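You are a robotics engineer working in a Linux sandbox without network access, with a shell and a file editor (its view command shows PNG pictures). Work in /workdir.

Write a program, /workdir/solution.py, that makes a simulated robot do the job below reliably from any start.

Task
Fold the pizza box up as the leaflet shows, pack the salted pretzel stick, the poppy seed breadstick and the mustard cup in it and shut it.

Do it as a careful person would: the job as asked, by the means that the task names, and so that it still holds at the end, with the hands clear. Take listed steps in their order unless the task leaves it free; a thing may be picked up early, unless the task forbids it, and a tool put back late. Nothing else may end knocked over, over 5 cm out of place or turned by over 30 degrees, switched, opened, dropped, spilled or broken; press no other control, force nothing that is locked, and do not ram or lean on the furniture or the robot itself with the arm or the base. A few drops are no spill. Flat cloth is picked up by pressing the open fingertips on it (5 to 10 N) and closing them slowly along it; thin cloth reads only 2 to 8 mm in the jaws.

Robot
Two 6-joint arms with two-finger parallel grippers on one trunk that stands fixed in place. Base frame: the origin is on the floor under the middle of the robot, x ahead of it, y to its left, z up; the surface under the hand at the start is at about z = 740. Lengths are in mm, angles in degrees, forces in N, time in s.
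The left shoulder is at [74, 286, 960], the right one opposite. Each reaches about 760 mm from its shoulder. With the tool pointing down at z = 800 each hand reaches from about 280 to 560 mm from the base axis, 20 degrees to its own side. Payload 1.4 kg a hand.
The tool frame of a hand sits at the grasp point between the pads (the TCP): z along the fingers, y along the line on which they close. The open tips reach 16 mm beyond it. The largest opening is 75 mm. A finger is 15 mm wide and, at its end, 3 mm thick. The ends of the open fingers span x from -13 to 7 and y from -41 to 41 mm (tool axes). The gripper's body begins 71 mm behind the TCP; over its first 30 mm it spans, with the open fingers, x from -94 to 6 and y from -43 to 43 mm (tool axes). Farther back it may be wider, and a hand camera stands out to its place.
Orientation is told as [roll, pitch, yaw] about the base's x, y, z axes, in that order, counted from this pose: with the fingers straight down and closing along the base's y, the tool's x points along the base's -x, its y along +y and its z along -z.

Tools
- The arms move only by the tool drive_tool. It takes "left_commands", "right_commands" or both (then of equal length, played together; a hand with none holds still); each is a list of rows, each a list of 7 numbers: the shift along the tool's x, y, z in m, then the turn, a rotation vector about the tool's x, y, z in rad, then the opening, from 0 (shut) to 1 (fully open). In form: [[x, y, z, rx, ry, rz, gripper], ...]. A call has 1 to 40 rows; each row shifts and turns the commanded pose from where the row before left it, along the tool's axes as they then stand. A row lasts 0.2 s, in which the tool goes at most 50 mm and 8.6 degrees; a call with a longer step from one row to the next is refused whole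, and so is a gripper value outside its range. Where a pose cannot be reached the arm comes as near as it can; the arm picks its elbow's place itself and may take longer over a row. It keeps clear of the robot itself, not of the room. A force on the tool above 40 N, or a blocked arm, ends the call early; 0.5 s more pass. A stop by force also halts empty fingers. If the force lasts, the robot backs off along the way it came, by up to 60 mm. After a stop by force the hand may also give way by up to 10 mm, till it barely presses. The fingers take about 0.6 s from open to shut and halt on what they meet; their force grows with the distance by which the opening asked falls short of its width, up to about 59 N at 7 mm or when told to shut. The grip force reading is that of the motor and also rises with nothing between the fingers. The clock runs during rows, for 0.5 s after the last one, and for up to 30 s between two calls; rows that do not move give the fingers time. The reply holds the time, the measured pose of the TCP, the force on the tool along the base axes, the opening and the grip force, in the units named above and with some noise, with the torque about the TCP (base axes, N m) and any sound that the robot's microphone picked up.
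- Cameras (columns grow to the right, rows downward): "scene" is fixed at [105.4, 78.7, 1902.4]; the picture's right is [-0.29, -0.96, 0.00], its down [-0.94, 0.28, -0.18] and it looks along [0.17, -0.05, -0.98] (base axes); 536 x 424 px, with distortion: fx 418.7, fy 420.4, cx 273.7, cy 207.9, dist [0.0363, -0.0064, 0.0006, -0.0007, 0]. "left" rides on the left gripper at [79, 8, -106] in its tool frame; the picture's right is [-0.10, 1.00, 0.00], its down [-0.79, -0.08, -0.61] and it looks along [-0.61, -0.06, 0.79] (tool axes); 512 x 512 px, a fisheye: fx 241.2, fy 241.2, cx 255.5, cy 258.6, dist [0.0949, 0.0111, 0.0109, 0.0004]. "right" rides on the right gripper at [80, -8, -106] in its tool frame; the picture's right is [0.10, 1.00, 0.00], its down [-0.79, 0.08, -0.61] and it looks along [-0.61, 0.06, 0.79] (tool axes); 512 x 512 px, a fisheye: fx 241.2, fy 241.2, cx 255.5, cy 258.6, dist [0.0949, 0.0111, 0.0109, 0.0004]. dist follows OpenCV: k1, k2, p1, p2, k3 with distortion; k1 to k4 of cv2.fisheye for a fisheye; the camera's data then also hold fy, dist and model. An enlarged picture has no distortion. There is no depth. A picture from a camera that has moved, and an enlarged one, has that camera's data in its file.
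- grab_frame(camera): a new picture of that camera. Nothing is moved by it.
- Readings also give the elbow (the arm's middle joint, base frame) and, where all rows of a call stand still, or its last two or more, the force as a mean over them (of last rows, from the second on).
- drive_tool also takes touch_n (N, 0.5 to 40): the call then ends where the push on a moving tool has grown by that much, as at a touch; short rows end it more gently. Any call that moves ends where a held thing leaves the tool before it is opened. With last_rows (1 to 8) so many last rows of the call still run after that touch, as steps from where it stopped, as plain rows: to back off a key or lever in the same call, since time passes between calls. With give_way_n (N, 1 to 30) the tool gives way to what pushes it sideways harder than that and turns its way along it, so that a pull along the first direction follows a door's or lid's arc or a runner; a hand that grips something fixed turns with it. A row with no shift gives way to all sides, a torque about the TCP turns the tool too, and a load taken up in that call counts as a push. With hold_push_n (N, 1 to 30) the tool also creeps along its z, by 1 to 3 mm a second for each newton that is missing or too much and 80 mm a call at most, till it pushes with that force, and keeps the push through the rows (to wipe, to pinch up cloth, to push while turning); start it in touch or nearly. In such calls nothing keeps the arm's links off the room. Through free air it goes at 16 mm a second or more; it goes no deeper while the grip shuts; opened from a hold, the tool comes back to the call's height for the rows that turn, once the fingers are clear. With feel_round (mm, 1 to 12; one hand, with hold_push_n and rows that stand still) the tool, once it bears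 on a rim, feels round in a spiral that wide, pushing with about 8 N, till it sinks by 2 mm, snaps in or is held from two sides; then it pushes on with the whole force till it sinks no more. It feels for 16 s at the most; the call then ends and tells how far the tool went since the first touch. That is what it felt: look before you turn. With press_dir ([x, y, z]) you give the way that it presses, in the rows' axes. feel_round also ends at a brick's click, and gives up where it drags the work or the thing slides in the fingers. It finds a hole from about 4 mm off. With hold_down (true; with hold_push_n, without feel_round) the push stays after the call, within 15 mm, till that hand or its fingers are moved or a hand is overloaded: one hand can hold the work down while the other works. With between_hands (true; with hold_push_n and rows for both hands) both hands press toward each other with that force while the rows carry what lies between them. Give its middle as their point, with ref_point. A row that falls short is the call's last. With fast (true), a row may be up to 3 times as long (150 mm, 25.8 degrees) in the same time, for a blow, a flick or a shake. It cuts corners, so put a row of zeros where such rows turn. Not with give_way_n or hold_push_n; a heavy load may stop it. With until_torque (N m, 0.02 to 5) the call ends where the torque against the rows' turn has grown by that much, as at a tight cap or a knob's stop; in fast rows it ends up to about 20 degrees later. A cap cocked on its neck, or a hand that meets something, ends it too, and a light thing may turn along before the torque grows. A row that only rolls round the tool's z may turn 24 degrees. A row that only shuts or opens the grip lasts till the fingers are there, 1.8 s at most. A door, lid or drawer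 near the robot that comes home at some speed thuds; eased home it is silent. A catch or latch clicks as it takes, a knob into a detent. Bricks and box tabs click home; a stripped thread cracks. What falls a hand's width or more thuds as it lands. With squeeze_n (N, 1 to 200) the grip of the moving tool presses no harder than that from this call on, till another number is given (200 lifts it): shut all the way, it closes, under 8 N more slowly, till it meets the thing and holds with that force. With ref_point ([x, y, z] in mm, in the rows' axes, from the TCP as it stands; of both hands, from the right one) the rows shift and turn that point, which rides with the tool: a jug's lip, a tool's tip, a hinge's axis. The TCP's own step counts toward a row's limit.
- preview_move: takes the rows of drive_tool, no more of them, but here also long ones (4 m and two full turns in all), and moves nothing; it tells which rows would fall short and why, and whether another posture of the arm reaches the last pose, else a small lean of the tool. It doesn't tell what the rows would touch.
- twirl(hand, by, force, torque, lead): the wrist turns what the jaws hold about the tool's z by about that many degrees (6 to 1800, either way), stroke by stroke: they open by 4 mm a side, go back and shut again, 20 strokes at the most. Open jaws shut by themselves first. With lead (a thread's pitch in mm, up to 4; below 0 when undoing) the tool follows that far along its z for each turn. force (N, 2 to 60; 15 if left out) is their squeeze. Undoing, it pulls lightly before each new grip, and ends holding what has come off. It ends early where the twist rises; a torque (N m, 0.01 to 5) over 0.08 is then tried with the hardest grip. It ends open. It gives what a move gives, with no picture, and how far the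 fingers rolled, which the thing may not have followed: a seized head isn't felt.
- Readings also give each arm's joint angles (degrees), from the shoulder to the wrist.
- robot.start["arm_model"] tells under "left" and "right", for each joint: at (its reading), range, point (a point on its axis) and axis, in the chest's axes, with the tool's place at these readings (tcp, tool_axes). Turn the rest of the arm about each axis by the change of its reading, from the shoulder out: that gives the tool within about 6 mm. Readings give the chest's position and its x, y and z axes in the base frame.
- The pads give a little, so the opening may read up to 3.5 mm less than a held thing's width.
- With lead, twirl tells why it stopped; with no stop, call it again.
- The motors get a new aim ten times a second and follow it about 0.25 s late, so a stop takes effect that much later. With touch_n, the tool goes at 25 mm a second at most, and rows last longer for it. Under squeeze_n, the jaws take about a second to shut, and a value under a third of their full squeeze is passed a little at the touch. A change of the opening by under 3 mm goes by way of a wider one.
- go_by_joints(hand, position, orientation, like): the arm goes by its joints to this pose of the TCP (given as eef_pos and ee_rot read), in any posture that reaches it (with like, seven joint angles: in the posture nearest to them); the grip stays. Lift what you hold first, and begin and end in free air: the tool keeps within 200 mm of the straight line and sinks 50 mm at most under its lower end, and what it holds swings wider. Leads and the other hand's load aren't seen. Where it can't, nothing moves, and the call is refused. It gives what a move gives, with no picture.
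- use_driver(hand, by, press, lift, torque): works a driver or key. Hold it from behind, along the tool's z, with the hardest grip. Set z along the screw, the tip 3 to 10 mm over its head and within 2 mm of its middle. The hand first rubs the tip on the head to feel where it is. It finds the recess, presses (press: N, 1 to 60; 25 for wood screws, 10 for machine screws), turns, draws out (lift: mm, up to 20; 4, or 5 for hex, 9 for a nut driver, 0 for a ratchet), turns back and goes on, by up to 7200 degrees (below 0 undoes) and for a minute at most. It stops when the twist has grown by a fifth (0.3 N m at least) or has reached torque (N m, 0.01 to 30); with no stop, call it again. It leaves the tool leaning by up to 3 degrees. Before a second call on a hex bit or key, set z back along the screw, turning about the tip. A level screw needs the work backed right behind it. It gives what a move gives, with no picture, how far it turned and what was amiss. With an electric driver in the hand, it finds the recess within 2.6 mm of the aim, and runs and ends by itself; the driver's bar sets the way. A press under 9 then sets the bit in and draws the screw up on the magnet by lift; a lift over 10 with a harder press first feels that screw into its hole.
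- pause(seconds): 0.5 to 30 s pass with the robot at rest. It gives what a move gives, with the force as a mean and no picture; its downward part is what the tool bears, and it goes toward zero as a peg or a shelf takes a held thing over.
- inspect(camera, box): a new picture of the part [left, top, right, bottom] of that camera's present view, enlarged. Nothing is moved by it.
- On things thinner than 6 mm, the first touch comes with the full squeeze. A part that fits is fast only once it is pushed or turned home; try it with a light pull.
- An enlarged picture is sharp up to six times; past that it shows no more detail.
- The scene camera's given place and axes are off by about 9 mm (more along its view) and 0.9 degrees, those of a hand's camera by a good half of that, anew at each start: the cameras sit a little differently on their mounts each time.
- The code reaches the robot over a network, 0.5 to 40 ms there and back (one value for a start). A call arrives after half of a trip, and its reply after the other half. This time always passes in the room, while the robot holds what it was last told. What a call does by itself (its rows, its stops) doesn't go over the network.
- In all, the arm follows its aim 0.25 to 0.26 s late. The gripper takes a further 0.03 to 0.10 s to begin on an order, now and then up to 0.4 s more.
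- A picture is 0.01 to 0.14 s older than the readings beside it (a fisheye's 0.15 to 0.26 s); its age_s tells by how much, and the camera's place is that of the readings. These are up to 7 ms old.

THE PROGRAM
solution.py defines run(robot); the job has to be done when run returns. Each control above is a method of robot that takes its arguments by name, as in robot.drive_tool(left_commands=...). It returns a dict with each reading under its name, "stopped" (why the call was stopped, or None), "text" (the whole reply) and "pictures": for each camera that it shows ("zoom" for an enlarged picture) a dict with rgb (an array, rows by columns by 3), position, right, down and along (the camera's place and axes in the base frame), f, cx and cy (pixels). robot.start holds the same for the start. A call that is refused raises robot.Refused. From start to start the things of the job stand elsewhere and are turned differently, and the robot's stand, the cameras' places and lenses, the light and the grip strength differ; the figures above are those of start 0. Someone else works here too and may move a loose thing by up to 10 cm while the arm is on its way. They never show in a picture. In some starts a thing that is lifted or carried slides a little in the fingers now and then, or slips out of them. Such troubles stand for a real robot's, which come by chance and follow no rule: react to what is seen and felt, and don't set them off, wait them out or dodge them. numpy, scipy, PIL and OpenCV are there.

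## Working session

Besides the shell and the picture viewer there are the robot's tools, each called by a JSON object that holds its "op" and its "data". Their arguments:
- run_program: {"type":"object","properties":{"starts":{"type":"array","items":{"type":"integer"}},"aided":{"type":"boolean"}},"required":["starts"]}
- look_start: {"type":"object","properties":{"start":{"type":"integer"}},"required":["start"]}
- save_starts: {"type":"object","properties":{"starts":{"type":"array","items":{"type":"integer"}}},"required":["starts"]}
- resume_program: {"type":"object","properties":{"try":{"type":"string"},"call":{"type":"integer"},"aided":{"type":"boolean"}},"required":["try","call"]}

Start 0 reads:
time: 0.0
left_eef_pos: [269.9, 44.6, 951.6]
left_ee_rot: [0.0, -0.3, -0.3]
left_ft_force: [0.1, -0.6, 0.2]
left_wrist_torque: [0.01, 0.0, 0.0]
left_grip_width: 75.0
left_grasp_force: 0.0
left_joint angles: [45.3, 19.4, 0.0, 88.2, 72.3, 90.2, 45.0]
left_elbow: [135.9, 223.1, 1208.8]
right_eef_pos: [203.8, -517.1, 999.7]
right_ee_rot: [-0.7, -0.1, -0.1]
right_ft_force: [0.7, -0.1, 0.5]
right_wrist_torque: [0.0, 0.03, 0.03]
right_grip_width: 75.0
right_grasp_force: 0.0
right_joint angles: [-48.9, 2.8, 0.0, 97.3, 79.3, 90.4, -48.8]
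right_elbow: [82.0, -324.9, 1223.9]
chest position: [0.1, -0.1, 960.0]
chest axes: [[1.0, -0.0004, 0.0], [0.0004, 1.0, 0.0], [0.0, 0.0, 1.0]]
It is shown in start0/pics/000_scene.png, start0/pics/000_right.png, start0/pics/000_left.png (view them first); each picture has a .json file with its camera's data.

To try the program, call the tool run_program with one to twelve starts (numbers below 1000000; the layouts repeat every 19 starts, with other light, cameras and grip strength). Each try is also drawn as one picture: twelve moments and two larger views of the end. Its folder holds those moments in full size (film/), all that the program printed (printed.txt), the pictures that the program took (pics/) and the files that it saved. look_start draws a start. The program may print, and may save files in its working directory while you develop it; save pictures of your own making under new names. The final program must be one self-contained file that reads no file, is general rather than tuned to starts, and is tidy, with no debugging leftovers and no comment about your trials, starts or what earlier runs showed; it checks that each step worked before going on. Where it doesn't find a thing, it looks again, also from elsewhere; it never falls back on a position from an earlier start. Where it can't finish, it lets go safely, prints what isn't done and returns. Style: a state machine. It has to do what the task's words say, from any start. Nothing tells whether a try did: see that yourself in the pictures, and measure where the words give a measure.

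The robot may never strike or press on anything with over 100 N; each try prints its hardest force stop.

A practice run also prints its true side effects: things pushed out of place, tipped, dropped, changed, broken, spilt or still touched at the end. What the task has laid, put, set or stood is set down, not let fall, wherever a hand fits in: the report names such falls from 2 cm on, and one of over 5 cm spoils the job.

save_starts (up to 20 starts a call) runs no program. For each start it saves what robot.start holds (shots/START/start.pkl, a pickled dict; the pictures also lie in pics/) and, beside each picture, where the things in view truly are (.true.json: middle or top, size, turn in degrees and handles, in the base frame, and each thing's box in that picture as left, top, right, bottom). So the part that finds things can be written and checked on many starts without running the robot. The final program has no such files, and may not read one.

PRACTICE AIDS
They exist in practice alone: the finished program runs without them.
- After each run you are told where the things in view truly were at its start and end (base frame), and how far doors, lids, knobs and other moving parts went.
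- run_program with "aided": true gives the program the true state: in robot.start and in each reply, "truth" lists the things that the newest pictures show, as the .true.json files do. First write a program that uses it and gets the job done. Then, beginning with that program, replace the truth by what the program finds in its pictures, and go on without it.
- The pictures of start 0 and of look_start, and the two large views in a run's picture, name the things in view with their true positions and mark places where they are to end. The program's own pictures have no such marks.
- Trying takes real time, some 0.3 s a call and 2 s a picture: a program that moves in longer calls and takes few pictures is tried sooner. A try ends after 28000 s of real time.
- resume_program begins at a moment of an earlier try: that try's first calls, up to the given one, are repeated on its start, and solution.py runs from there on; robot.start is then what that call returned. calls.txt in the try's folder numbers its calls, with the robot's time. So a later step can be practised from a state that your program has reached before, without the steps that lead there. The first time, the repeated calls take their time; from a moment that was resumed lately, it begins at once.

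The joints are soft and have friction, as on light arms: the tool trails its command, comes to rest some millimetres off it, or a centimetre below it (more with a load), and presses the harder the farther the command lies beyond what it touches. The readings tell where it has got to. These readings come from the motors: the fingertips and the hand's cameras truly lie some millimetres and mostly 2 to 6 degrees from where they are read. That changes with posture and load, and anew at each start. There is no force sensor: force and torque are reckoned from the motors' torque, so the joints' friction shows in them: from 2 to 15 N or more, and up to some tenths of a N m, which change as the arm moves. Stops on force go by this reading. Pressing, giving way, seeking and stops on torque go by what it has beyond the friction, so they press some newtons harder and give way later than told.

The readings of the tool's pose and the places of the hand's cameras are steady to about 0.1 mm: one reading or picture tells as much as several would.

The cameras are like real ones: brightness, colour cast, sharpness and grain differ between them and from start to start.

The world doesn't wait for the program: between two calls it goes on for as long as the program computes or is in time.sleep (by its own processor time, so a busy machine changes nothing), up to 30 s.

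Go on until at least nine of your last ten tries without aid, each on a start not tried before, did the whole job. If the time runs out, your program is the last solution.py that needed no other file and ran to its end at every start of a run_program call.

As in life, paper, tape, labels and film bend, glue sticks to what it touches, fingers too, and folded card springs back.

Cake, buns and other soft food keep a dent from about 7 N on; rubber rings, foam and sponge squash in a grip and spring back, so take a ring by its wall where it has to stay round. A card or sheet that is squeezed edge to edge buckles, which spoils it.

```bash
cd /workdir; ls -laR . | head -50; cat start0/pics/*.json; nproc; free -g; python3 -c "import cv2,numpy,scipy;print(cv2.__version__,numpy.__version__,scipy.__version__)"
```

```text
.:
total 16
drwxr-xr-x  4 agent agent 4096 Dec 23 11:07 .
drwxr-xr-x 22 root  root  4096 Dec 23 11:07 ..
drwxr-xr-x  2 agent agent 4096 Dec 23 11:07 pics
drwxr-xr-x  3 agent agent 4096 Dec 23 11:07 start0

./pics:
total 8
drwxr-xr-x 2 agent agent 4096 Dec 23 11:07 .
drwxr-xr-x 4 agent agent 4096 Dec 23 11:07 ..

./start0:
total 12
drwxr-xr-x 3 agent agent 4096 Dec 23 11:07 .
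drwxr-xr-x 4 agent agent 4096 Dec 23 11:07 ..
drwxr-xr-x 2 agent agent 4096 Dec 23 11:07 pics

./start0/pics:
total 1136
drwxr-xr-x 2 agent agent   4096 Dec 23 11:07 .
drwxr-xr-x 3 agent agent   4096 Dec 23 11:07 ..
-rw-r--r-- 1 agent agent    271 Jan  1  1970 000_left.json
-rw-r--r-- 1 agent agent 386638 Jan  1  1970 000_left.png
-rw-r--r-- 1 agent agent    272 Jan  1  1970 000_right.json
-rw-r--r-- 1 agent agent 428582 Jan  1  1970 000_right.png
-rw-r--r-- 1 agent agent    273 Jan  1  1970 000_scene.json
-rw-r--r-- 1 agent agent 322539 Jan  1  1970 000_scene.png
{"position": [189.7, 52.5, 1058.1], "right": [0.1018, 0.9948, 0.0016], "down": [0.7824, -0.0811, 0.6174], "along": [0.6144, -0.0616, -0.7866], "f": 241.2, "cx": 255.5, "cy": 258.6, "fy": 241.2, "dist": [0.0949, 0.0111, 0.0109, 0.0004], "model": "fisheye", "age_s": 0.208}{"position": [123.6, -522.6, 1106.4], "right": [-0.0963, 0.9953, -0.0128], "down": [0.7855, 0.0839, 0.6132], "along": [0.6113, 0.049, -0.7899], "f": 241.2, "cx": 255.5, "cy": 258.6, "fy": 241.2, "dist": [0.0949, 0.0111, 0.0109, 0.0004], "model": "fisheye", "age_s": 0.224}{"position": [105.4, 78.7, 1902.4], "right": [-0.2897, -0.9571, 0.0], "down": [-0.9417, 0.285, -0.1785], "along": [0.1709, -0.0517, -0.9839], "f": 418.7, "cx": 273.7, "cy": 207.9, "fy": 420.4, "dist": [0.0363, -0.0064, 0.0006, -0.0007, 0], "model": "radial", "age_s": 0.13}2
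               total        used        free      shared  buff/cache   available
Mem:               3           0           3           0           0           3
Swap:              0           0           0
4.12.0 2.3.5 1.16.1
```

View /workdir/start0/pics/000_scene.png

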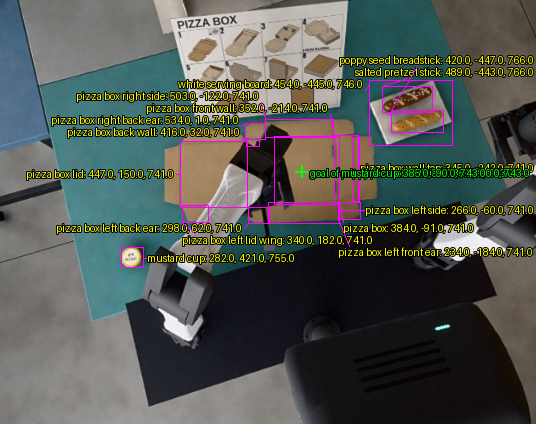

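View /workdir/start0/pics/000_right.png

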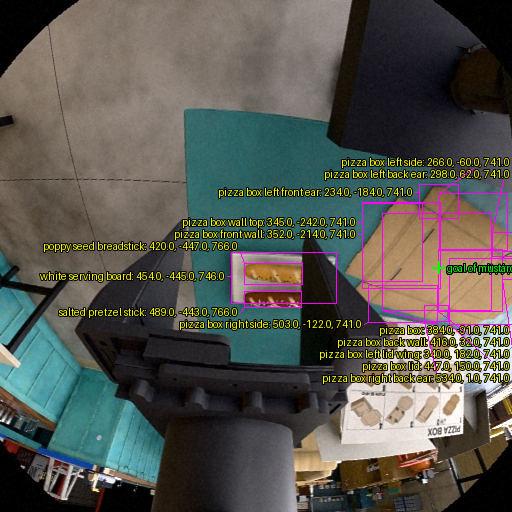

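View /workdir/start0/pics/000_left.png

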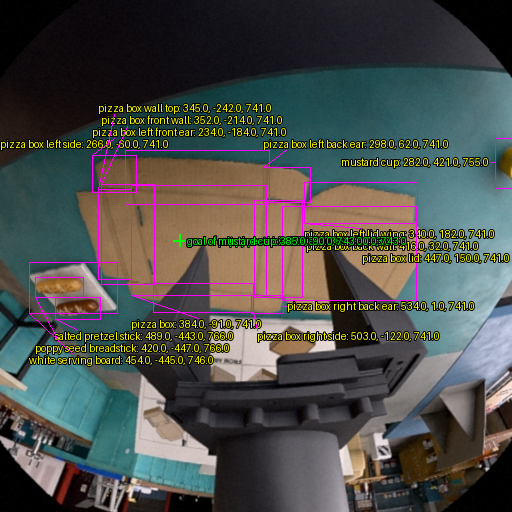

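{"op": "save_starts", "data": {"starts": [0,1,2,3,4,5,6,7,8,9,10,11,12,13,14,15,16,17,18]}}

```text
shots/0: start.pkl, pics/000_scene.true.json, pics/000_right.true.json, pics/000_left.true.json
shots/1: start.pkl, pics/000_scene.true.json, pics/000_right.true.json, pics/000_left.true.json
shots/2: start.pkl, pics/000_scene.true.json, pics/000_right.true.json, pics/000_left.true.json
shots/3: start.pkl, pics/000_scene.true.json, pics/000_right.true.json, pics/000_left.true.json
shots/4: start.pkl, pics/000_scene.true.json, pics/000_right.true.json, pics/000_left.true.json
shots/5: start.pkl, pics/000_scene.true.json, pics/000_right.true.json, pics/000_left.true.json
shots/6: start.pkl, pics/000_scene.true.json, pics/000_right.true.json, pics/000_left.true.json
shots/7: start.pkl, pics/000_scene.true.json, pics/000_right.true.json, pics/000_left.true.json
shots/8: start.pkl, pics/000_scene.true.json, pics/000_right.true.json, pics/000_left.true.json
shots/9: start.pkl, pics/000_scene.true.json, pics/000_right.true.json, pics/000_left.true.json
shots/10: start.pkl, pics/000_scene.true.json, pics/000_right.true.json, pics/000_left.true.json
shots/11: start.pkl, pics/000_scene.true.json, pics/000_right.true.json, pics/000_left.true.json
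shots/12: start.pkl, pics/000_scene.true.json, pics/000_right.true.json, pics/000_left.true.json
shots/13: start.pkl, pics/000_scene.true.json, pics/000_right.true.json, pics/000_left.true.json
shots/14: start.pkl, pics/000_scene.true.json, pics/000_right.true.json, pics/000_left.true.json
shots/15: start.pkl, pics/000_scene.true.json, pics/000_right.true.json, pics/000_left.true.json
shots/16: start.pkl, pics/000_scene.true.json, pics/000_right.true.json, pics/000_left.true.json
shots/17: start.pkl, pics/000_scene.true.json, pics/000_right.true.json, pics/000_left.true.json
shots/18: start.pkl, pics/000_scene.true.json, pics/000_right.true.json, pics/000_left.true.json
```

```bash
cd /workdir; ls -R shots | head -30; cat shots/0/pics/*scene.true.json
```

```text
shots:
0
1
10
11
12
13
14
15
16
17
18
2
3
4
5
6
7
8
9

shots/0:
pics
start.pkl

shots/0/pics:
000_left.json
000_left.png
000_left.true.json
000_right.json
{"time_s": 0.0, "things": [{"name": "pizza box", "centre": [384.0, -91.0, 741.0], "size": [193.0, 203.0, 3.0], "yaw": -15.0, "tilt": 0, "foot_top_z": [740.0, 743.0], "box": [274, 136, 339, 204]}, {"name": "salted pretzel stick", "centre": [489.0, -443.0, 766.0], "size": [150.0, 37.0, 29.0], "yaw": -85.0, "tilt": 0, "foot_top_z": [752.0, 781.0], "box": [382, 86, 432, 112]}, {"name": "pizza box inside", "top": [385.0, -90.0, 743.0], "size": [166.0, 166.0], "yaw": -15.0}, {"name": "poppy seed breadstick", "centre": [420.0, -447.0, 766.0], "size": [150.0, 37.0, 28.0], "yaw": -90.0, "tilt": 0, "foot_top_z": [752.0, 780.0], "box": [391, 110, 443, 132]}, {"name": "mustard cup", "centre": [282.0, 421.0, 755.0], "size": [53.0, 53.0, 30.0], "yaw": -100.0, "tilt": 0, "foot_top_z": [740.0, 770.0], "box": [121, 247, 143, 267]}, {"name": "pizza box left back ear", "centre":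 [298.0, 62.0, 741.0], "handles": [[314.0, 81.0, 741.0]], "moves": "turns", "axis": [0.97, -0.25, 0.0], "pivot": [290.0, 35.0, 741.0], "now": 0.0, "shut_open": [90.0, 0.0], "box": [248, 207, 269, 223]}, {"name": "pizza box left side", "centre": [266.0, -60.0, 741.0], "moves": "turns", "axis": [0.25, 0.97, 0.0], "pivot": [291.0, -67.0, 741.0], "now": 0.0, "shut_open": [90.0, 0.0], "box": [268, 202, 339, 223]}, {"name": "pizza box back wall", "centre": [416.0, 32.0, 741.0], "moves": "turns", "axis": [0.97, -0.25, 0.0], "pivot": [410.0, 7.0, 741.0], "now": -0.0, "shut_open": [90.0, 0.0], "box": [246, 139, 259, 146]}, {"name": "pizza box left lid wing", "centre": [340.0, 182.0, 741.0], "handles": [[328.0, 197.0, 741.0]], "moves": "turns", "axis": [0.25, 0.97, 0.0], "pivot": [358.0, 173.0, 741.0], "now": 0.0, "shut_open": [90.0, 0.0], "box": [182, 205, 208, 222]}, {"name": "pizza box lid", "centre": [447.0, 150.0, 741.0], "moves": "turns", "axis": [0.97, -0.25, 0.0], "pivot": [423.0, 56.0, 741.0], "now": 0.0, "shut_open": [90.0, 0.0], "box": [180, 141, 247, 207]}, {"name": "pizza box left front ear", "centre": [234.0, -184.0, 741.0], "handles": [[238.0, -208.0, 741.0]], "moves": "turns", "axis": [-0.97, 0.25, 0.0], "pivot": [241.0, -155.0, 741.0], "now": -0.0, "shut_open": [90.0, 0.0], "box": [338, 202, 360, 219]}, {"name": "pizza box front wall", "centre": [352.0, -214.0, 741.0], "moves": "turns", "axis": [-0.97, 0.25, 0.0], "pivot": [359.0, -189.0, 741.0], "now": -0.0, "shut_open": [90.0, 0.0], "box": [334, 135, 358, 202]}, {"name": "pizza box right back ear", "centre": [534.0, 1.0, 741.0], "handles": [[536.0, 23.0, 741.0]], "moves": "turns", "axis": [0.97, -0.25, 0.0], "pivot": [528.0, -27.0, 741.0], "now": 0.0, "shut_open": [90.0, 0.0], "box": [245, 123, 265, 139]}, {"name":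 "pizza box right side", "centre": [503.0, -122.0, 741.0], "moves": "turns", "axis": [-0.25, -0.97, 0.0], "pivot": [478.0, -116.0, 741.0], "now": 0.0, "shut_open": [90.0, 0.0], "box": [265, 119, 333, 137]}, {"name": "pizza box wall top", "centre": [345.0, -242.0, 741.0], "moves": "turns", "axis": [-0.97, 0.25, 0.0], "pivot": [346.0, -239.0, 741.0], "now": -0.0, "shut_open": [90.0, 0.0], "box": [352, 137, 359, 201]}, {"name": "white serving board", "centre": [454.0, -445.0, 746.0], "size": [135.0, 200.0, 12.0], "yaw": -177.0, "tilt": 0, "foot_top_z": [740.0, 752.0], "box": [369, 80, 452, 145]}]}
```

```bash
cd /workdir; cat > t.py <<'E'
import pickle,json,glob
s=pickle.load(open('shots/0/start.pkl','rb'))
for k,v in s.items():
    if k!='pictures': print(k,':',v)
print(s['pictures']['scene'].keys())
for i in range(19):
    th={}
    for c in ['scene','left','right']:
        for t in json.load(open(f'shots/{i}/pics/000_{c}.true.json'))['things']: th[t['name']]=t
    s=pickle.load(open(f'shots/{i}/start.pkl','rb'))
    print(i, s['left_eef_pos'], s['right_eef_pos'], s['chest position'], s['pictures']['scene']['position'])
    for n,t in th.items():
        if 'moves' not in t and 'inside' not in n: print('   ',n,t['centre'],t['size'],t['yaw'])
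E
python3 t.py
python3 -c "
from PIL import Image
W=Image.new('RGB',(536*4,424*3))
for i in range(12): W.paste(Image.open(f'shots/{i}/pics/000_scene.png'),((i%4)*536,(i//4)*424))
W.save('m.png')"
```

```text
stopped : None
text : time: 0.0
left_eef_pos: [269.9, 44.6, 951.6]
left_ee_rot: [0.0, -0.3, -0.3]
left_ft_force: [0.1, -0.6, 0.2]
left_wrist_torque: [0.01, 0.0, 0.0]
left_grip_width: 75.0
left_grasp_force: 0.0
left_joint angles: [45.3, 19.4, 0.0, 88.2, 72.3, 90.2, 45.0]
left_elbow: [135.9, 223.1, 1208.8]
right_eef_pos: [203.8, -517.1, 999.7]
right_ee_rot: [-0.7, -0.1, -0.1]
right_ft_force: [0.7, -0.1, 0.5]
right_wrist_torque: [0.0, 0.03, 0.03]
right_grip_width: 75.0
right_grasp_force: 0.0
right_joint angles: [-48.9, 2.8, 0.0, 97.3, 79.3, 90.4, -48.8]
right_elbow: [82.0, -324.9, 1223.9]
chest position: [0.1, -0.1, 960.0]
chest axes: [[1.0, -0.0004, 0.0], [0.0004, 1.0, 0.0], [0.0, 0.0, 1.0]]
time : 0.0
left_eef_pos : [269.9, 44.6, 951.6]
left_ee_rot : [0.0, -0.3, -0.3]
left_ft_force : [0.1, -0.6, 0.2]
left_wrist_torque : [0.01, 0.0, 0.0]
left_grip_width : 75.0
left_grasp_force : 0.0
left_joint angles : [45.3, 19.4, 0.0, 88.2, 72.3, 90.2, 45.0]
left_elbow : [135.9, 223.1, 1208.8]
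right_eef_pos : [203.8, -517.1, 999.7]
right_ee_rot : [-0.7, -0.1, -0.1]
right_ft_force : [0.7, -0.1, 0.5]
right_wrist_torque : [0.0, 0.03, 0.03]
right_grip_width : 75.0
right_grasp_force : 0.0
right_joint angles : [-48.9, 2.8, 0.0, 97.3, 79.3, 90.4, -48.8]
right_elbow : [82.0, -324.9, 1223.9]
chest position : [0.1, -0.1, 960.0]
chest axes : [[1.0, -0.0004, 0.0], [0.0004, 1.0, 0.0], [0.0, 0.0, 1.0]]
arm_model : {'left': {'at': [45.31, 19.4, 0.0, 88.15, 72.27, 90.25, 44.99], 'range': [[-148.0, 173.0], [-88.0, 118.0], [0.0, 0.0], [2.0, 175.0], [-88.0, 88.0], [2.0, 178.0], [-118.0, 118.0]], 'point': [[60.0, 300.0, -40.9], [74.0, 285.8, 0.0], [74.0, 285.8, 0.0], [135.7, 223.4, 249.0], [312.7, 44.5, 232.4], [340.7, 16.3, 158.5], [313.1, 44.4, 123.1]], 'axis': [[0.0, 0.0, -1.0], [0.7109, 0.7033, 0.0], [0.0, 0.0, 0.0], [0.7109, 0.7033, 0.0], [0.7109, 0.7033, 0.0], [0.7033, -0.7109, 0.0031], [-0.0052, -0.0008, 1.0]], 'slides': [False, False, False, False, False, False, False], 'tcp': [269.8, 44.7, -8.2], 'tool_axes': [[-1.0, 0.0055, -0.0052], [0.0055, 1.0, 0.0008], [0.0052, 0.0008, -1.0]]}, 'right': {'at': [-48.86, 2.81, 0.0, 97.26, 79.35, 90.42, -48.76], 'range': [[-148.0, 173.0], [-88.0, 118.0], [0.0, 0.0], [2.0, 175.0], [-88.0, 88.0], [2.0, 178.0], [-118.0, 118.0]], 'point': [[60.0, -300.0, -40.9], [73.2, -315.0, 0.0], [73.2, -315.0, 0.0], [81.7, -324.8, 263.7], [247.3, -514.4, 279.9], [273.8, -544.7, 206.3], [247.8, -515.4, 170.6]], 'axis': [[0.0, 0.0, 1.0], [0.7531, 0.6579, 0.0], [0.0, 0.0, 0.0], [0.7531, 0.6579, 0.0], [0.7531, 0.6579, 0.0], [-0.6579, 0.753, -0.0102], [0.0011, -0.0125, -0.9999]], 'slides': [False, False, False, False, False, False, False], 'tcp': [204.0, -517.0, 39.6], 'tool_axes': [[-1.0, 0.0018, -0.0011], [0.0018, 0.9999, -0.0125], [0.0011, -0.0125, -0.9999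]]}}
dict_keys(['position', 'right', 'down', 'along', 'f', 'cx', 'cy', 'fy', 'dist', 'model', 'age_s', 'rgb'])
0 [269.9, 44.6, 951.6] [203.8, -517.1, 999.7] [0.1, -0.1, 960.0] [ 105.4   78.7 1902.4]
    pizza box [384.0, -91.0, 741.0] [193.0, 203.0, 3.0] -15.0
    salted pretzel stick [489.0, -443.0, 766.0] [150.0, 37.0, 29.0] -85.0
    poppy seed breadstick [420.0, -447.0, 766.0] [150.0, 37.0, 28.0] -90.0
    mustard cup [282.0, 421.0, 755.0] [53.0, 53.0, 30.0] -100.0
    white serving board [454.0, -445.0, 746.0] [135.0, 200.0, 12.0] -177.0
1 [271.0, -27.7, 952.8] [271.9, -361.7, 995.6] [-0.1, -0.1, 960.1] [  141.  -1021.5  1054. ]
    pizza box [328.0, -178.0, 741.0] [193.0, 203.0, 3.0] 3.0
    salted pretzel stick [377.0, -477.0, 766.0] [150.0, 37.0, 29.0] 18.0
    poppy seed breadstick [396.0, -544.0, 766.0] [150.0, 37.0, 28.0] 13.0
    mustard cup [423.0, 388.0, 755.0] [53.0, 53.0, 30.0] -149.0
2 [264.2, 70.2, 993.5] [336.7, -204.0, 951.3] [0.1, 0.1, 959.9] [ 128.1  230.8 2164.2]
    pizza box [516.0, -2.0, 741.0] [193.0, 203.0, 3.0] 11.0
    salted pretzel stick [402.0, -337.0, 766.0] [150.0, 37.0, 29.0] 35.0
    poppy seed breadstick [440.0, -396.0, 766.0] [150.0, 37.0, 28.0] 30.0
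    mustard cup [508.0, 462.0, 755.0] [53.0, 53.0, 30.0] -117.0
    white serving board [421.0, -367.0, 746.0] [135.0, 200.0, 12.0] -57.0
3 [301.0, 396.6, 951.7] [310.8, -243.3, 987.2] [0.0, -0.2, 960.0] [  87.8 -162.9 1850.4]
    pizza box [342.0, -55.0, 741.0] [193.0, 203.0, 3.0] 10.0
    salted pretzel stick [351.0, -489.0, 766.0] [150.0, 37.0, 29.0] -177.0
    poppy seed breadstick [349.0, -419.0, 766.0] [150.0, 37.0, 28.0] 178.0
    mustard cup [303.0, 441.0, 755.0] [53.0, 53.0, 30.0] -153.0
    white serving board [350.0, -454.0, 746.0] [135.0, 200.0, 12.0] 91.0
4 [305.9, 380.4, 971.1] [192.3, -528.1, 972.7] [0.1, 0.0, 960.1] [ 214.1 -297.2 1819.7]
    pizza box [390.0, -101.0, 741.0] [193.0, 203.0, 3.0] 3.0
    salted pretzel stick [427.0, -523.0, 766.0] [150.0, 37.0, 29.0] -149.0
    poppy seed breadstick [393.0, -461.0, 766.0] [150.0, 37.0, 28.0] -154.0
    mustard cup [472.0, 352.0, 755.0] [53.0, 53.0, 30.0] 97.0
    white serving board [410.0, -492.0, 746.0] [135.0, 200.0, 12.0] 119.0
5 [264.1, 65.6, 1003.3] [238.6, -493.5, 1014.5] [-0.1, -0.1, 960.1] [ 191.2  233.1 1871.5]
    pizza box [478.0, -25.0, 741.0] [193.0, 203.0, 3.0] -26.0
    salted pretzel stick [498.0, -445.0, 766.0] [150.0, 37.0, 29.0] -164.0
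    poppy seed breadstick [481.0, -377.0, 766.0] [150.0, 37.0, 28.0] -169.0
    mustard cup [523.0, 475.0, 755.0] [53.0, 53.0, 30.0] 107.0
    white serving board [489.0, -411.0, 746.0] [135.0, 200.0, 12.0] 104.0
6 [268.2, 59.6, 991.1] [278.2, -184.9, 1026.7] [-0.0, -0.2, 959.9] [ 159.5  729.2 1387.4]
    pizza box [475.0, -68.0, 741.0] [193.0, 203.0, 3.0] 11.0
    salted pretzel stick [445.0, -466.0, 766.0] [150.0, 37.0, 29.0] -161.0
    poppy seed breadstick [425.0, -399.0, 766.0] [150.0, 37.0, 28.0] -166.0
    mustard cup [480.0, 383.0, 755.0] [53.0, 53.0, 30.0] 0.0
7 [309.7, 368.9, 949.4] [305.0, -331.2, 952.4] [-0.0, 0.3, 960.0] [ 149.9  113.3 1824.7]
    pizza box [317.0, -1.0, 741.0] [193.0, 203.0, 3.0] -177.0
    salted pretzel stick [325.0, -539.0, 766.0] [150.0, 37.0, 29.0] -107.0
    poppy seed breadstick [259.0, -516.0, 766.0] [150.0, 37.0, 28.0] -112.0
    mustard cup [292.0, 266.0, 755.0] [53.0, 53.0, 30.0] 135.0
    white serving board [292.0, -527.0, 746.0] [135.0, 200.0, 12.0] 161.0
8 [260.8, 76.7, 990.2] [277.5, -575.9, 952.2] [0.1, -0.2, 960.1] [ -74.2 -325.2 2149. ]
    pizza box [391.0, -22.0, 741.0] [193.0, 203.0, 3.0] 10.0
    salted pretzel stick [448.0, -367.0, 766.0] [150.0, 37.0, 29.0] -16.0
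    poppy seed breadstick [426.0, -433.0, 766.0] [150.0, 37.0, 28.0] -21.0
    mustard cup [556.0, 392.0, 755.0] [53.0, 53.0, 30.0] -9.0
    white serving board [437.0, -400.0, 746.0] [135.0, 200.0, 12.0] -108.0
9 [273.1, 21.0, 952.2] [208.0, -514.0, 990.1] [-0.2, -0.2, 960.0] [ 141.1 -159.8 1817.4]
    pizza box [359.0, -74.0, 741.0] [193.0, 203.0, 3.0] 17.0
    salted pretzel stick [397.0, -431.0, 766.0] [150.0, 37.0, 29.0] 116.0
    poppy seed breadstick [460.0, -403.0, 766.0] [150.0, 37.0, 28.0] 111.0
    mustard cup [321.0, 397.0, 755.0] [53.0, 53.0, 30.0] 51.0
10 [325.6, 72.7, 952.3] [223.8, -506.0, 1003.1] [-0.0, -0.1, 960.1] [  96.5 -177.4 2179.1]
    pizza box [449.0, -63.0, 741.0] [193.0, 203.0, 3.0] -14.0
    salted pretzel stick [525.0, -443.0, 766.0] [150.0, 37.0, 29.0] 113.0
    poppy seed breadstick [590.0, -417.0, 766.0] [150.0, 37.0, 28.0] 108.0
    mustard cup [461.0, 394.0, 755.0] [53.0, 53.0, 30.0] -53.0
11 [264.4, 73.6, 975.8] [327.6, -214.1, 951.7] [0.2, 0.0, 960.0] [  51.5 -163.6 2204.6]
    pizza box [409.0, 7.0, 741.0] [193.0, 203.0, 3.0] 16.0
    salted pretzel stick [393.0, -417.0, 766.0] [150.0, 37.0, 29.0] 133.0
    poppy seed breadstick [446.0, -371.0, 766.0] [150.0, 37.0, 28.0] 128.0
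    mustard cup [575.0, 519.0, 755.0] [53.0, 53.0, 30.0] 124.0
    white serving board [420.0, -394.0, 746.0] [135.0, 200.0, 12.0] 41.0
12 [294.6, 405.3, 976.8] [304.4, -250.2, 951.4] [0.0, 0.0, 960.0] [ -22.3    2.6 1835.9]
    pizza box [417.0, -61.0, 741.0] [193.0, 203.0, 3.0] 6.0
    salted pretzel stick [316.0, -386.0, 766.0] [150.0, 37.0, 29.0] 55.0
    poppy seed breadstick [372.0, -429.0, 766.0] [150.0, 37.0, 28.0] 50.0
    mustard cup [230.0, 421.0, 755.0] [53.0, 53.0, 30.0] 170.0
    white serving board [344.0, -408.0, 746.0] [135.0, 200.0, 12.0] -37.0
13 [273.5, -2.6, 952.1] [196.9, -520.4, 1004.8] [-0.0, -0.2, 959.9] [ 329.   512.4 1695.5]
    pizza box [492.0, -154.0, 741.0] [193.0, 203.0, 3.0] -2.0
    salted pretzel stick [476.0, -443.0, 766.0] [150.0, 37.0, 29.0] 28.0
    poppy seed breadstick [507.0, -505.0, 766.0] [150.0, 37.0, 28.0] 23.0
    mustard cup [592.0, 375.0, 755.0] [53.0, 53.0, 30.0] 114.0
    white serving board [491.0, -474.0, 746.0] [135.0, 200.0, 12.0] -64.0
14 [274.2, -6.0, 952.5] [274.5, -283.1, 1003.2] [-0.1, -0.0, 959.9] [1.4510e+02 1.3000e+00 1.8547e+03]
    pizza box [302.0, -114.0, 741.0] [193.0, 203.0, 3.0] -3.0
    salted pretzel stick [287.0, -486.0, 766.0] [150.0, 37.0, 29.0] 143.0
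    poppy seed breadstick [332.0, -431.0, 766.0] [150.0, 37.0, 28.0] 138.0
    mustard cup [399.0, 386.0, 755.0] [53.0, 53.0, 30.0] -14.0
15 [318.6, 103.1, 952.5] [282.7, -177.0, 1026.4] [0.2, 0.0, 960.2] [ 212.3  102.1 1831. ]
    pizza box [506.0, 108.0, 741.0] [193.0, 203.0, 3.0] 180.0
    salted pretzel stick [477.0, -492.0, 766.0] [150.0, 37.0, 29.0] 171.0
    poppy seed breadstick [491.0, -424.0, 766.0] [150.0, 37.0, 28.0] 166.0
    mustard cup [382.0, 333.0, 755.0] [53.0, 53.0, 30.0] -12.0
16 [307.7, 126.8, 952.0] [351.4, -178.5, 952.4] [0.0, -0.0, 960.0] [ 268.3 -703.7 1488.6]
    pizza box [516.0, -12.0, 741.0] [193.0, 203.0, 3.0] 22.0
    salted pretzel stick [536.0, -335.0, 766.0] [150.0, 37.0, 29.0] -44.0
    poppy seed breadstick [485.0, -383.0, 766.0] [150.0, 37.0, 28.0] -49.0
    mustard cup [573.0, 496.0, 755.0] [53.0, 53.0, 30.0] 165.0
    white serving board [510.0, -359.0, 746.0] [135.0, 200.0, 12.0] -136.0
17 [296.6, 401.6, 951.1] [276.9, -187.6, 1019.3] [0.1, -0.1, 960.0] [  12.1   56.5 2174.5]
    pizza box [421.0, 33.0, 741.0] [193.0, 203.0, 3.0] 168.0
    salted pretzel stick [307.0, -532.0, 766.0] [150.0, 37.0, 29.0] 152.0
    poppy seed breadstick [342.0, -471.0, 766.0] [150.0, 37.0, 28.0] 147.0
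    mustard cup [348.0, 276.0, 755.0] [53.0, 53.0, 30.0] 34.0
18 [285.4, 425.9, 995.1] [342.6, -196.1, 951.4] [0.0, 0.1, 960.1] [  87.   -21.2 1844.3]
    pizza box [414.0, -17.0, 741.0] [193.0, 203.0, 3.0] 6.0
    salted pretzel stick [548.0, -458.0, 766.0] [150.0, 37.0, 29.0] 154.0
    poppy seed breadstick [581.0, -396.0, 766.0] [150.0, 37.0, 28.0] 149.0
    mustard cup [546.0, 460.0, 755.0] [53.0, 53.0, 30.0] -28.0
```

View /workdir/m.png

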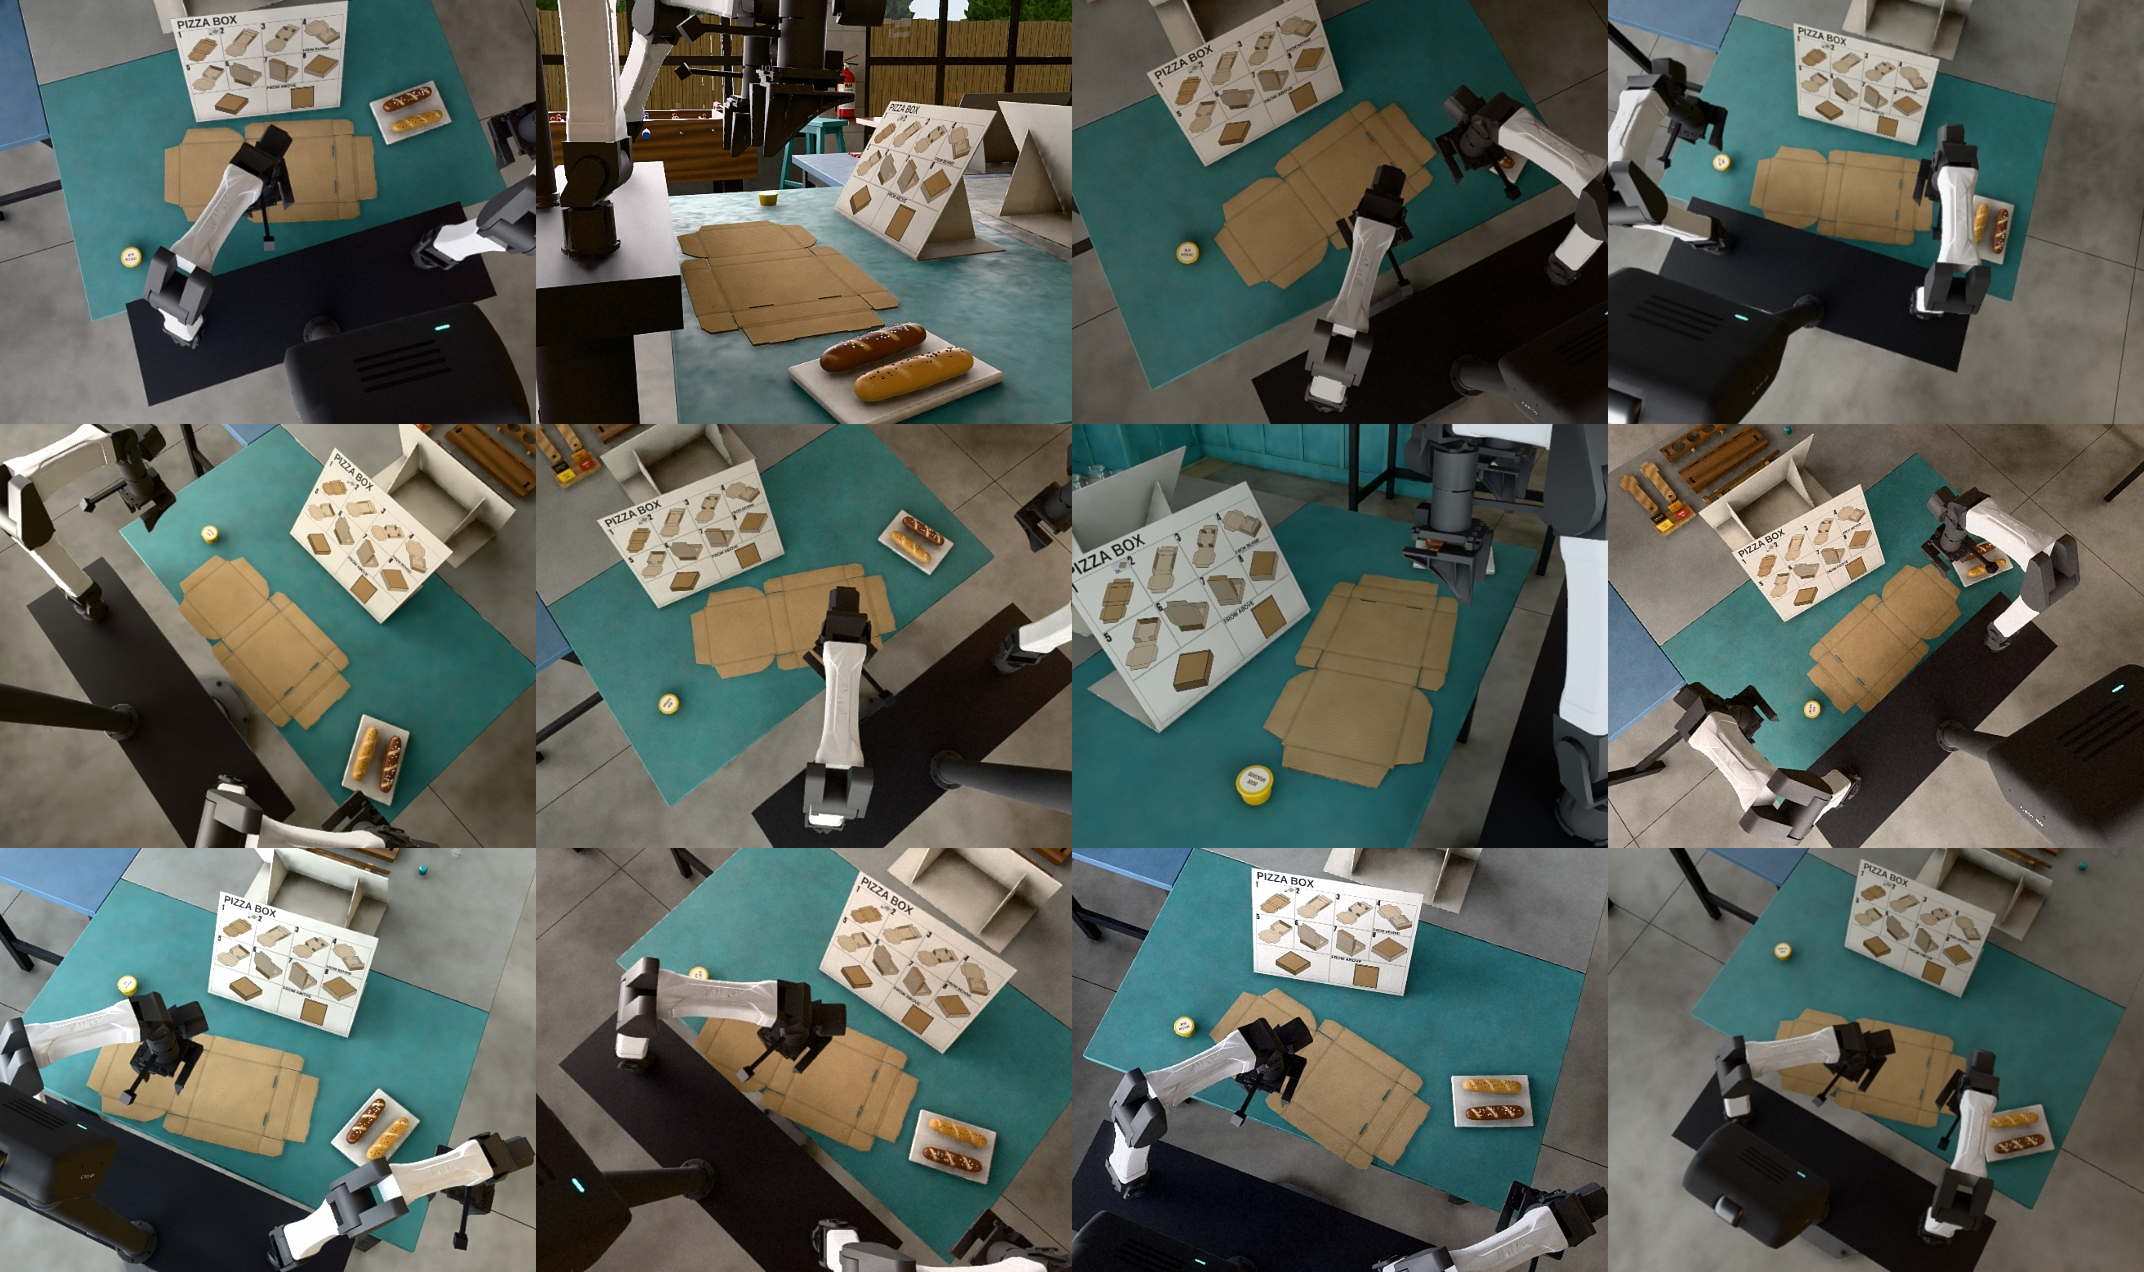

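```bash
cd /workdir; python3 -c "
from PIL import Image
W=Image.new('RGB',(536*4,424*2))
for i in range(7): W.paste(Image.open(f'shots/{i+12}/pics/000_scene.png'),((i%4)*536,(i//4)*424))
W.save('m.png')"
cat > solution.py <<'E'
def run(robot):
    for b in ([0,80,250,320],[0,110,90,200],[60,100,150,190],[120,70,210,160],[20,170,110,260],[80,135,170,225],[150,100,240,190],[170,130,400,380],[220,130,400,280],[180,230,380,380],[150,320,220,400]):
        r=robot.inspect(camera='scene',box=b)
        p=r['pictures']['zoom']
        print(r['text'], {k:v for k,v in p.items() if k!='rgb'}, p['rgb'].shape)
E
```

```text
(no output)
```

View /workdir/m.png

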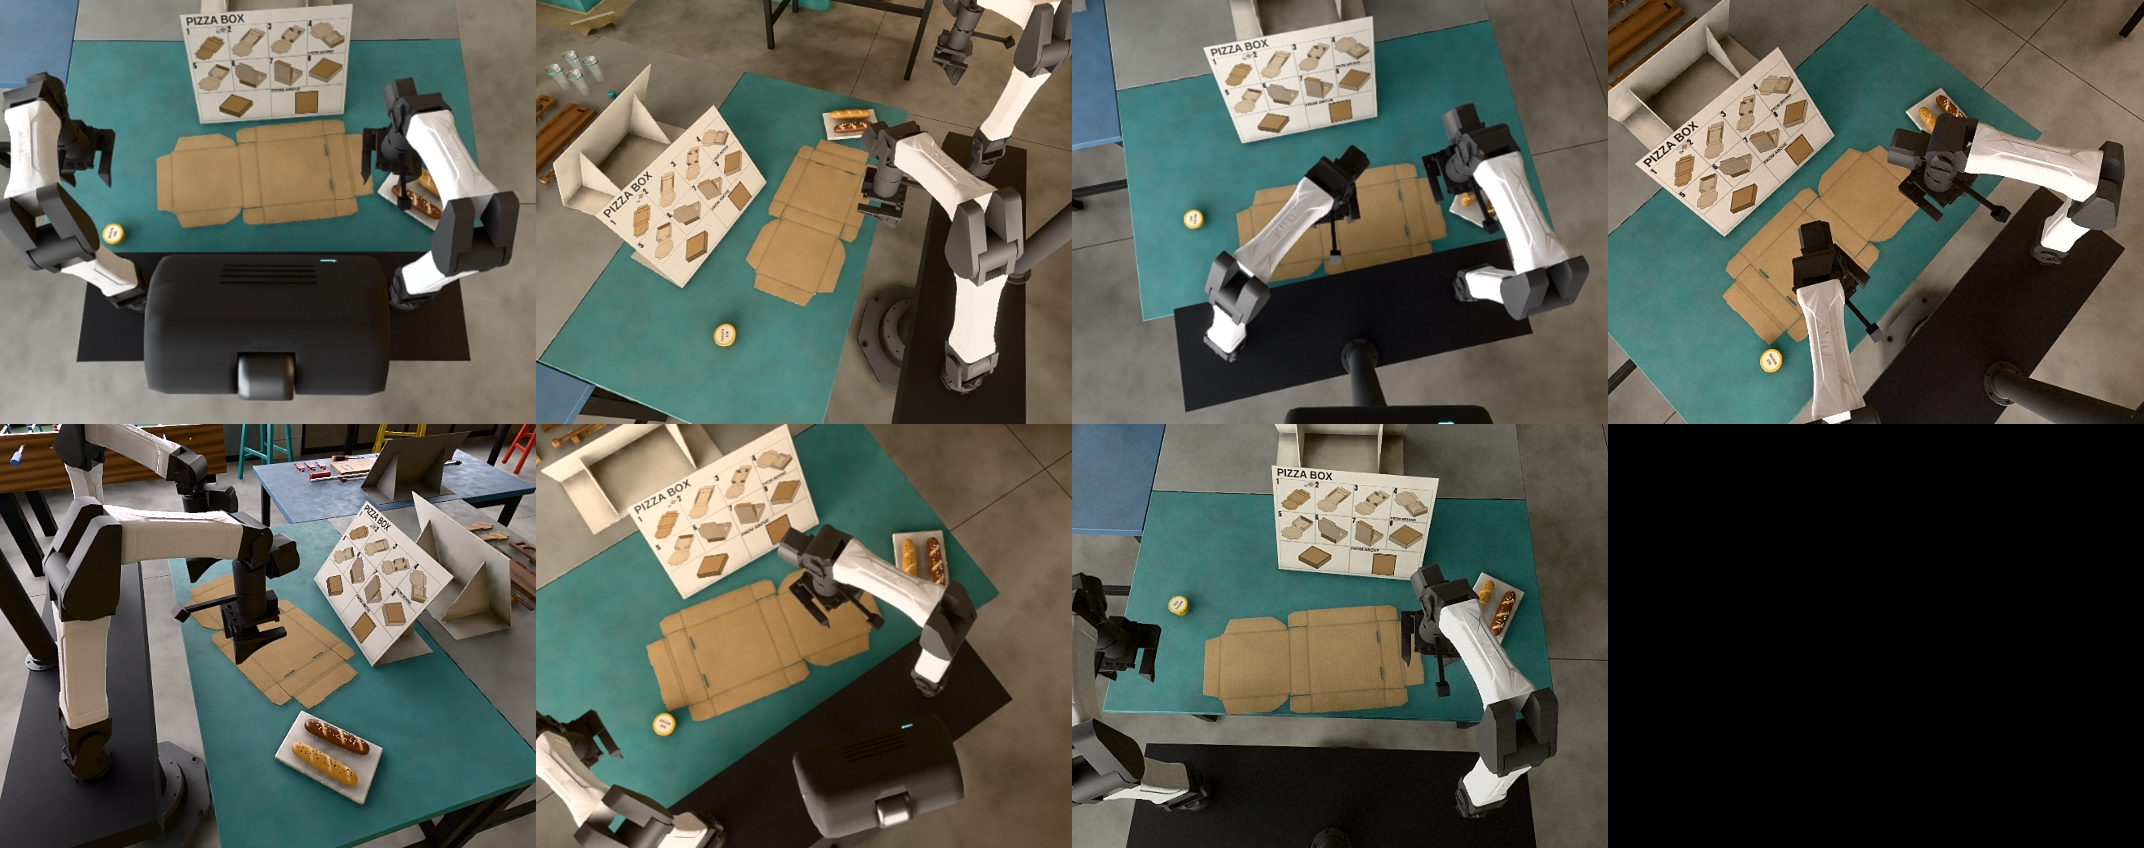

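{"op": "run_program", "data": {"starts": [6], "aided": true}}

```text
start 6: the program ran to its end; ended at 0 s after 11 calls; force stops 0; side effects: none; picture: runs/002_start6/film.png
truly, at the start (base frame, mm): pizza box middle [475.0, -68.0, 741.0], turned 11.0 degrees; salted pretzel stick middle [445.0, -466.0, 766.0], turned -161.0 degrees; pizza box inside top [475.0, -67.0, 743.0], turned 11.0 degrees; poppy seed breadstick middle [425.0, -399.0, 766.0], turned -166.0 degrees; mustard cup middle [480.0, 383.0, 755.0], turned 0.0 degrees; pizza box left back ear middle [330.0, 32.0, 741.0], turned to 0.0 degrees (shut 90.0, open 0.0); pizza box left lid wing middle [315.0, 157.0, 741.0], turned to 0.0 degrees (shut 90.0, open 0.0); pizza box back wall middle [450.0, 56.0, 741.0], turned to -0.0 degrees (shut 90.0, open 0.0); pizza box left front ear middle [381.0, -218.0, 741.0], turned to -0.0 degrees (shut 90.0, open 0.0); pizza box lid middle [425.0, 176.0, 741.0], turned to 0.0 degrees (shut 90.0, open 0.0); pizza box left side middle [355.0, -93.0, 741.0], turned to 0.0 degrees (shut 90.0, open 0.0); pizza box lid flap middle [402.0, 291.0, 741.0], turned to 0.0 degrees (shut 90.0, open 0.0); pizza box front wall middle [500.0, -193.0, 741.0], turned to -0.0 degrees (shut 90.0, open 0.0); pizza box wall top middle [506.0, -221.0, 741.0], turned to -0.0 degrees (shut 90.0, open 0.0); pizza box inner wall middle [512.0, -249.0, 741.0], turned to 0.0 degrees (shut 90.0, open 0.0); pizza box right lid wing middle [535.0, 202.0, 741.0], turned to 0.0 degrees (shut 90.0, open 0.0)
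truly, at the end (base frame, mm): pizza box middle [475.0, -68.0, 741.0], turned 11.0 degrees; salted pretzel stick middle [445.0, -466.0, 766.0], turned -161.0 degrees; pizza box inside top [475.0, -67.0, 743.0], turned 11.0 degrees; poppy seed breadstick middle [425.0, -399.0, 766.0], turned -166.0 degrees; mustard cup middle [480.0, 383.0, 755.0], turned 0.0 degrees; pizza box left back ear middle [330.0, 32.0, 741.0], turned to 0.0 degrees (shut 90.0, open 0.0); pizza box left lid wing middle [315.0, 157.0, 741.0], turned to 0.0 degrees (shut 90.0, open 0.0); pizza box back wall middle [450.0, 56.0, 741.0], turned to -0.0 degrees (shut 90.0, open 0.0); pizza box left front ear middle [381.0, -218.0, 741.0], turned to -0.0 degrees (shut 90.0, open 0.0); pizza box lid middle [425.0, 176.0, 741.0], turned to 0.0 degrees (shut 90.0, open 0.0); pizza box left side middle [355.0, -93.0, 741.0], turned to 0.0 degrees (shut 90.0, open 0.0); pizza box lid flap middle [402.0, 291.0, 741.0], turned to 0.0 degrees (shut 90.0, open 0.0); pizza box front wall middle [500.0, -193.0, 741.0], turned to -0.0 degrees (shut 90.0, open 0.0); pizza box wall top middle [506.0, -221.0, 741.0], turned to -0.0 degrees (shut 90.0, open 0.0); pizza box inner wall middle [512.0, -249.0, 741.0], turned to 0.0 degrees (shut 90.0, open 0.0); pizza box right lid wing middle [535.0, 202.0, 741.0], turned to 0.0 degrees (shut 90.0, open 0.0)
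truly, parts that move: pizza box left back ear turns from 90 (shut) to 0 (open) degrees: 0 at the start, 0 to 0 on the way, 0 at the end; pizza box left lid wing turns from 90 (shut) to 0 (open) degrees: 0 at the start, 0 to 0 on the way, 0 at the end; pizza box back wall turns from 90 (shut) to 0 (open) degrees: -0 at the start, -0 to -0 on the way, -0 at the end; pizza box left front ear turns from 90 (shut) to 0 (open) degrees: -0 at the start, -0 to -0 on the way, -0 at the end; pizza box lid turns from 90 (shut) to 0 (open) degrees: 0 at the start, 0 to 0 on the way, 0 at the end; pizza box left side turns from 90 (shut) to 0 (open) degrees: 0 at the start, 0 to 0 on the way, 0 at the end; pizza box lid flap turns from 90 (shut) to 0 (open) degrees: 0 at the start, 0 to 0 on the way, 0 at the end; pizza box front wall turns from 90 (shut) to 0 (open) degrees: -0 at the start, -0 to -0 on the way, -0 at the end
22,  0.5421, -0.795 ]), 'along': array([ 0.3567, -0.7105, -0.6066]), 'f': 2406.7, 'cx': 1058.7, 'cy': 504.8, 'age_s': 0.102} (421, 536, 3)
4.71 times; it has an f, cx and cy of its own {'position': array([ 159.5,  729.2, 1387.4]), 'right': array([-0.8937, -0.4487,  0.    ]), 'down': array([-0.2722,  0.5421, -0.795 ]), 'along': array([ 0.3567, -0.7105, -0.6066]), 'f': 2402.3, 'cx': 777.4, 'cy': 644.6, 'age_s': 0.098} (421, 536, 3)
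4.72 times; it has an f, cx and cy of its own {'position': array([ 159.5,  729.2, 1387.4]), 'right': array([-0.8937, -0.4487,  0.    ]), 'down': array([-0.2722,  0.5421, -0.795 ]), 'along': array([ 0.3567, -0.7105, -0.6066]), 'f': 2408.8, 'cx': 1245.4, 'cy': 177.6, 'age_s': 0.118} (421, 536, 3)
4.71 times; it has an f, cx and cy of its own {'position': array([ 159.5,  729.2, 1387.4]), 'right': array([-0.8937, -0.4487,  0.    ]), 'down': array([-0.2722,  0.5421, -0.795 ]), 'along': array([ 0.3567, -0.7105, -0.6066]), 'f': 2404.4, 'cx': 965.1, 'cy': 341.2, 'age_s': 0.115} (421, 536, 3)
4.70 times; it has an f, cx and cy of its own {'position': array([ 159.5,  729.2, 1387.4]), 'right': array([-0.8937, -0.4487,  0.    ]), 'down': array([-0.2722,  0.5421, -0.795 ]), 'along': array([ 0.3567, -0.7105, -0.6066]), 'f': 2400.0, 'cx': 637.1, 'cy': 504.6, 'age_s': 0.111} (421, 536, 3)
1.70 times; it has an f, cx and cy of its own {'position': array([ 159.5,  729.2, 1387.4]), 'right': array([-0.8937, -0.4487,  0.    ]), 'down': array([-0.2722,  0.5421, -0.795 ]), 'along': array([ 0.3567, -0.7105, -0.6066]), 'f': 866.2, 'cx': 248.8, 'cy': 131.4, 'age_s': 0.098} (421, 536, 3)
2.82 times; it has an f, cx and cy of its own {'position': array([ 159.5,  729.2, 1387.4]), 'right': array([-0.8937, -0.4487,  0.    ]), 'down': array([-0.2722,  0.5421, -0.795 ]), 'along': array([ 0.3567, -0.7105, -0.6066]), 'f': 1440.6, 'cx': 165.8, 'cy': 218.6, 'age_s': 0.128} (421, 536, 3)
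2.68 times; it has an f, cx and cy of its own {'position': array([ 159.5,  729.2, 1387.4]), 'right': array([-0.8937, -0.4487,  0.    ]), 'down': array([-0.2722,  0.5421, -0.795 ]), 'along': array([ 0.3567, -0.7105, -0.6066]), 'f': 1369.7, 'cx': 251.0, 'cy': -48.0, 'age_s': 0.115} (421, 536, 3)
5.33 times; it has an f, cx and cy of its own {'position': array([ 159.5,  729.2, 1387.4]), 'right': array([-0.8937, -0.4487,  0.    ]), 'down': array([-0.2722,  0.5421, -0.795 ]), 'along': array([ 0.3567, -0.7105, -0.6066]), 'f': 2722.0, 'cx': 738.3, 'cy': -592.9, 'age_s': 0.111} (421, 536, 3)
```

```bash
cd /workdir; ls runs/002_start6 runs/002_start6/*/ ; cat > mont.py <<'E'
import sys
from PIL import Image, ImageDraw
# usage: mont.py cols scale files...
cols=int(sys.argv[1]); sc=float(sys.argv[2]); fs=sys.argv[3:]
ims=[Image.open(f).convert('RGB') for f in fs]
ims=[i.resize((int(i.width*sc),int(i.height*sc)),Image.LANCZOS) for i in ims]
w=max(i.width for i in ims);h=max(i.height for i in ims)
W=Image.new('RGB',(w*cols,h*((len(ims)+cols-1)//cols)))
for k,i in enumerate(ims):
    ImageDraw.Draw(i).text((2,2),fs[k].split('/')[-1][:-4],fill=(255,0,0))
    W.paste(i,((k%cols)*w,(k//cols)*h))
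W.save('m.png')
E
python3 mont.py 4 1 runs/002_start6/pics/*zoom*.png
```

```text
runs/002_start6:
calls.txt
film
film.png
pics
printed.txt
solution.py

runs/002_start6/film/:
00_0s.png
01_0s.png
02_0s.png
03_0s.png
04_0s.png
05_0s.png
06_0s.png
07_0s.png
08_0s.png
09_0s.png
10_0s.png
11_0s.png

runs/002_start6/pics/:
000_left.json
000_left.png
000_right.json
000_right.png
000_scene.json
000_scene.png
001_zoom.json
001_zoom.png
002_zoom.json
002_zoom.png
003_zoom.json
003_zoom.png
004_zoom.json
004_zoom.png
005_zoom.json
005_zoom.png
006_zoom.json
006_zoom.png
007_zoom.json
007_zoom.png
008_zoom.json
008_zoom.png
009_zoom.json
009_zoom.png
010_zoom.json
010_zoom.png
011_zoom.json
011_zoom.png
```

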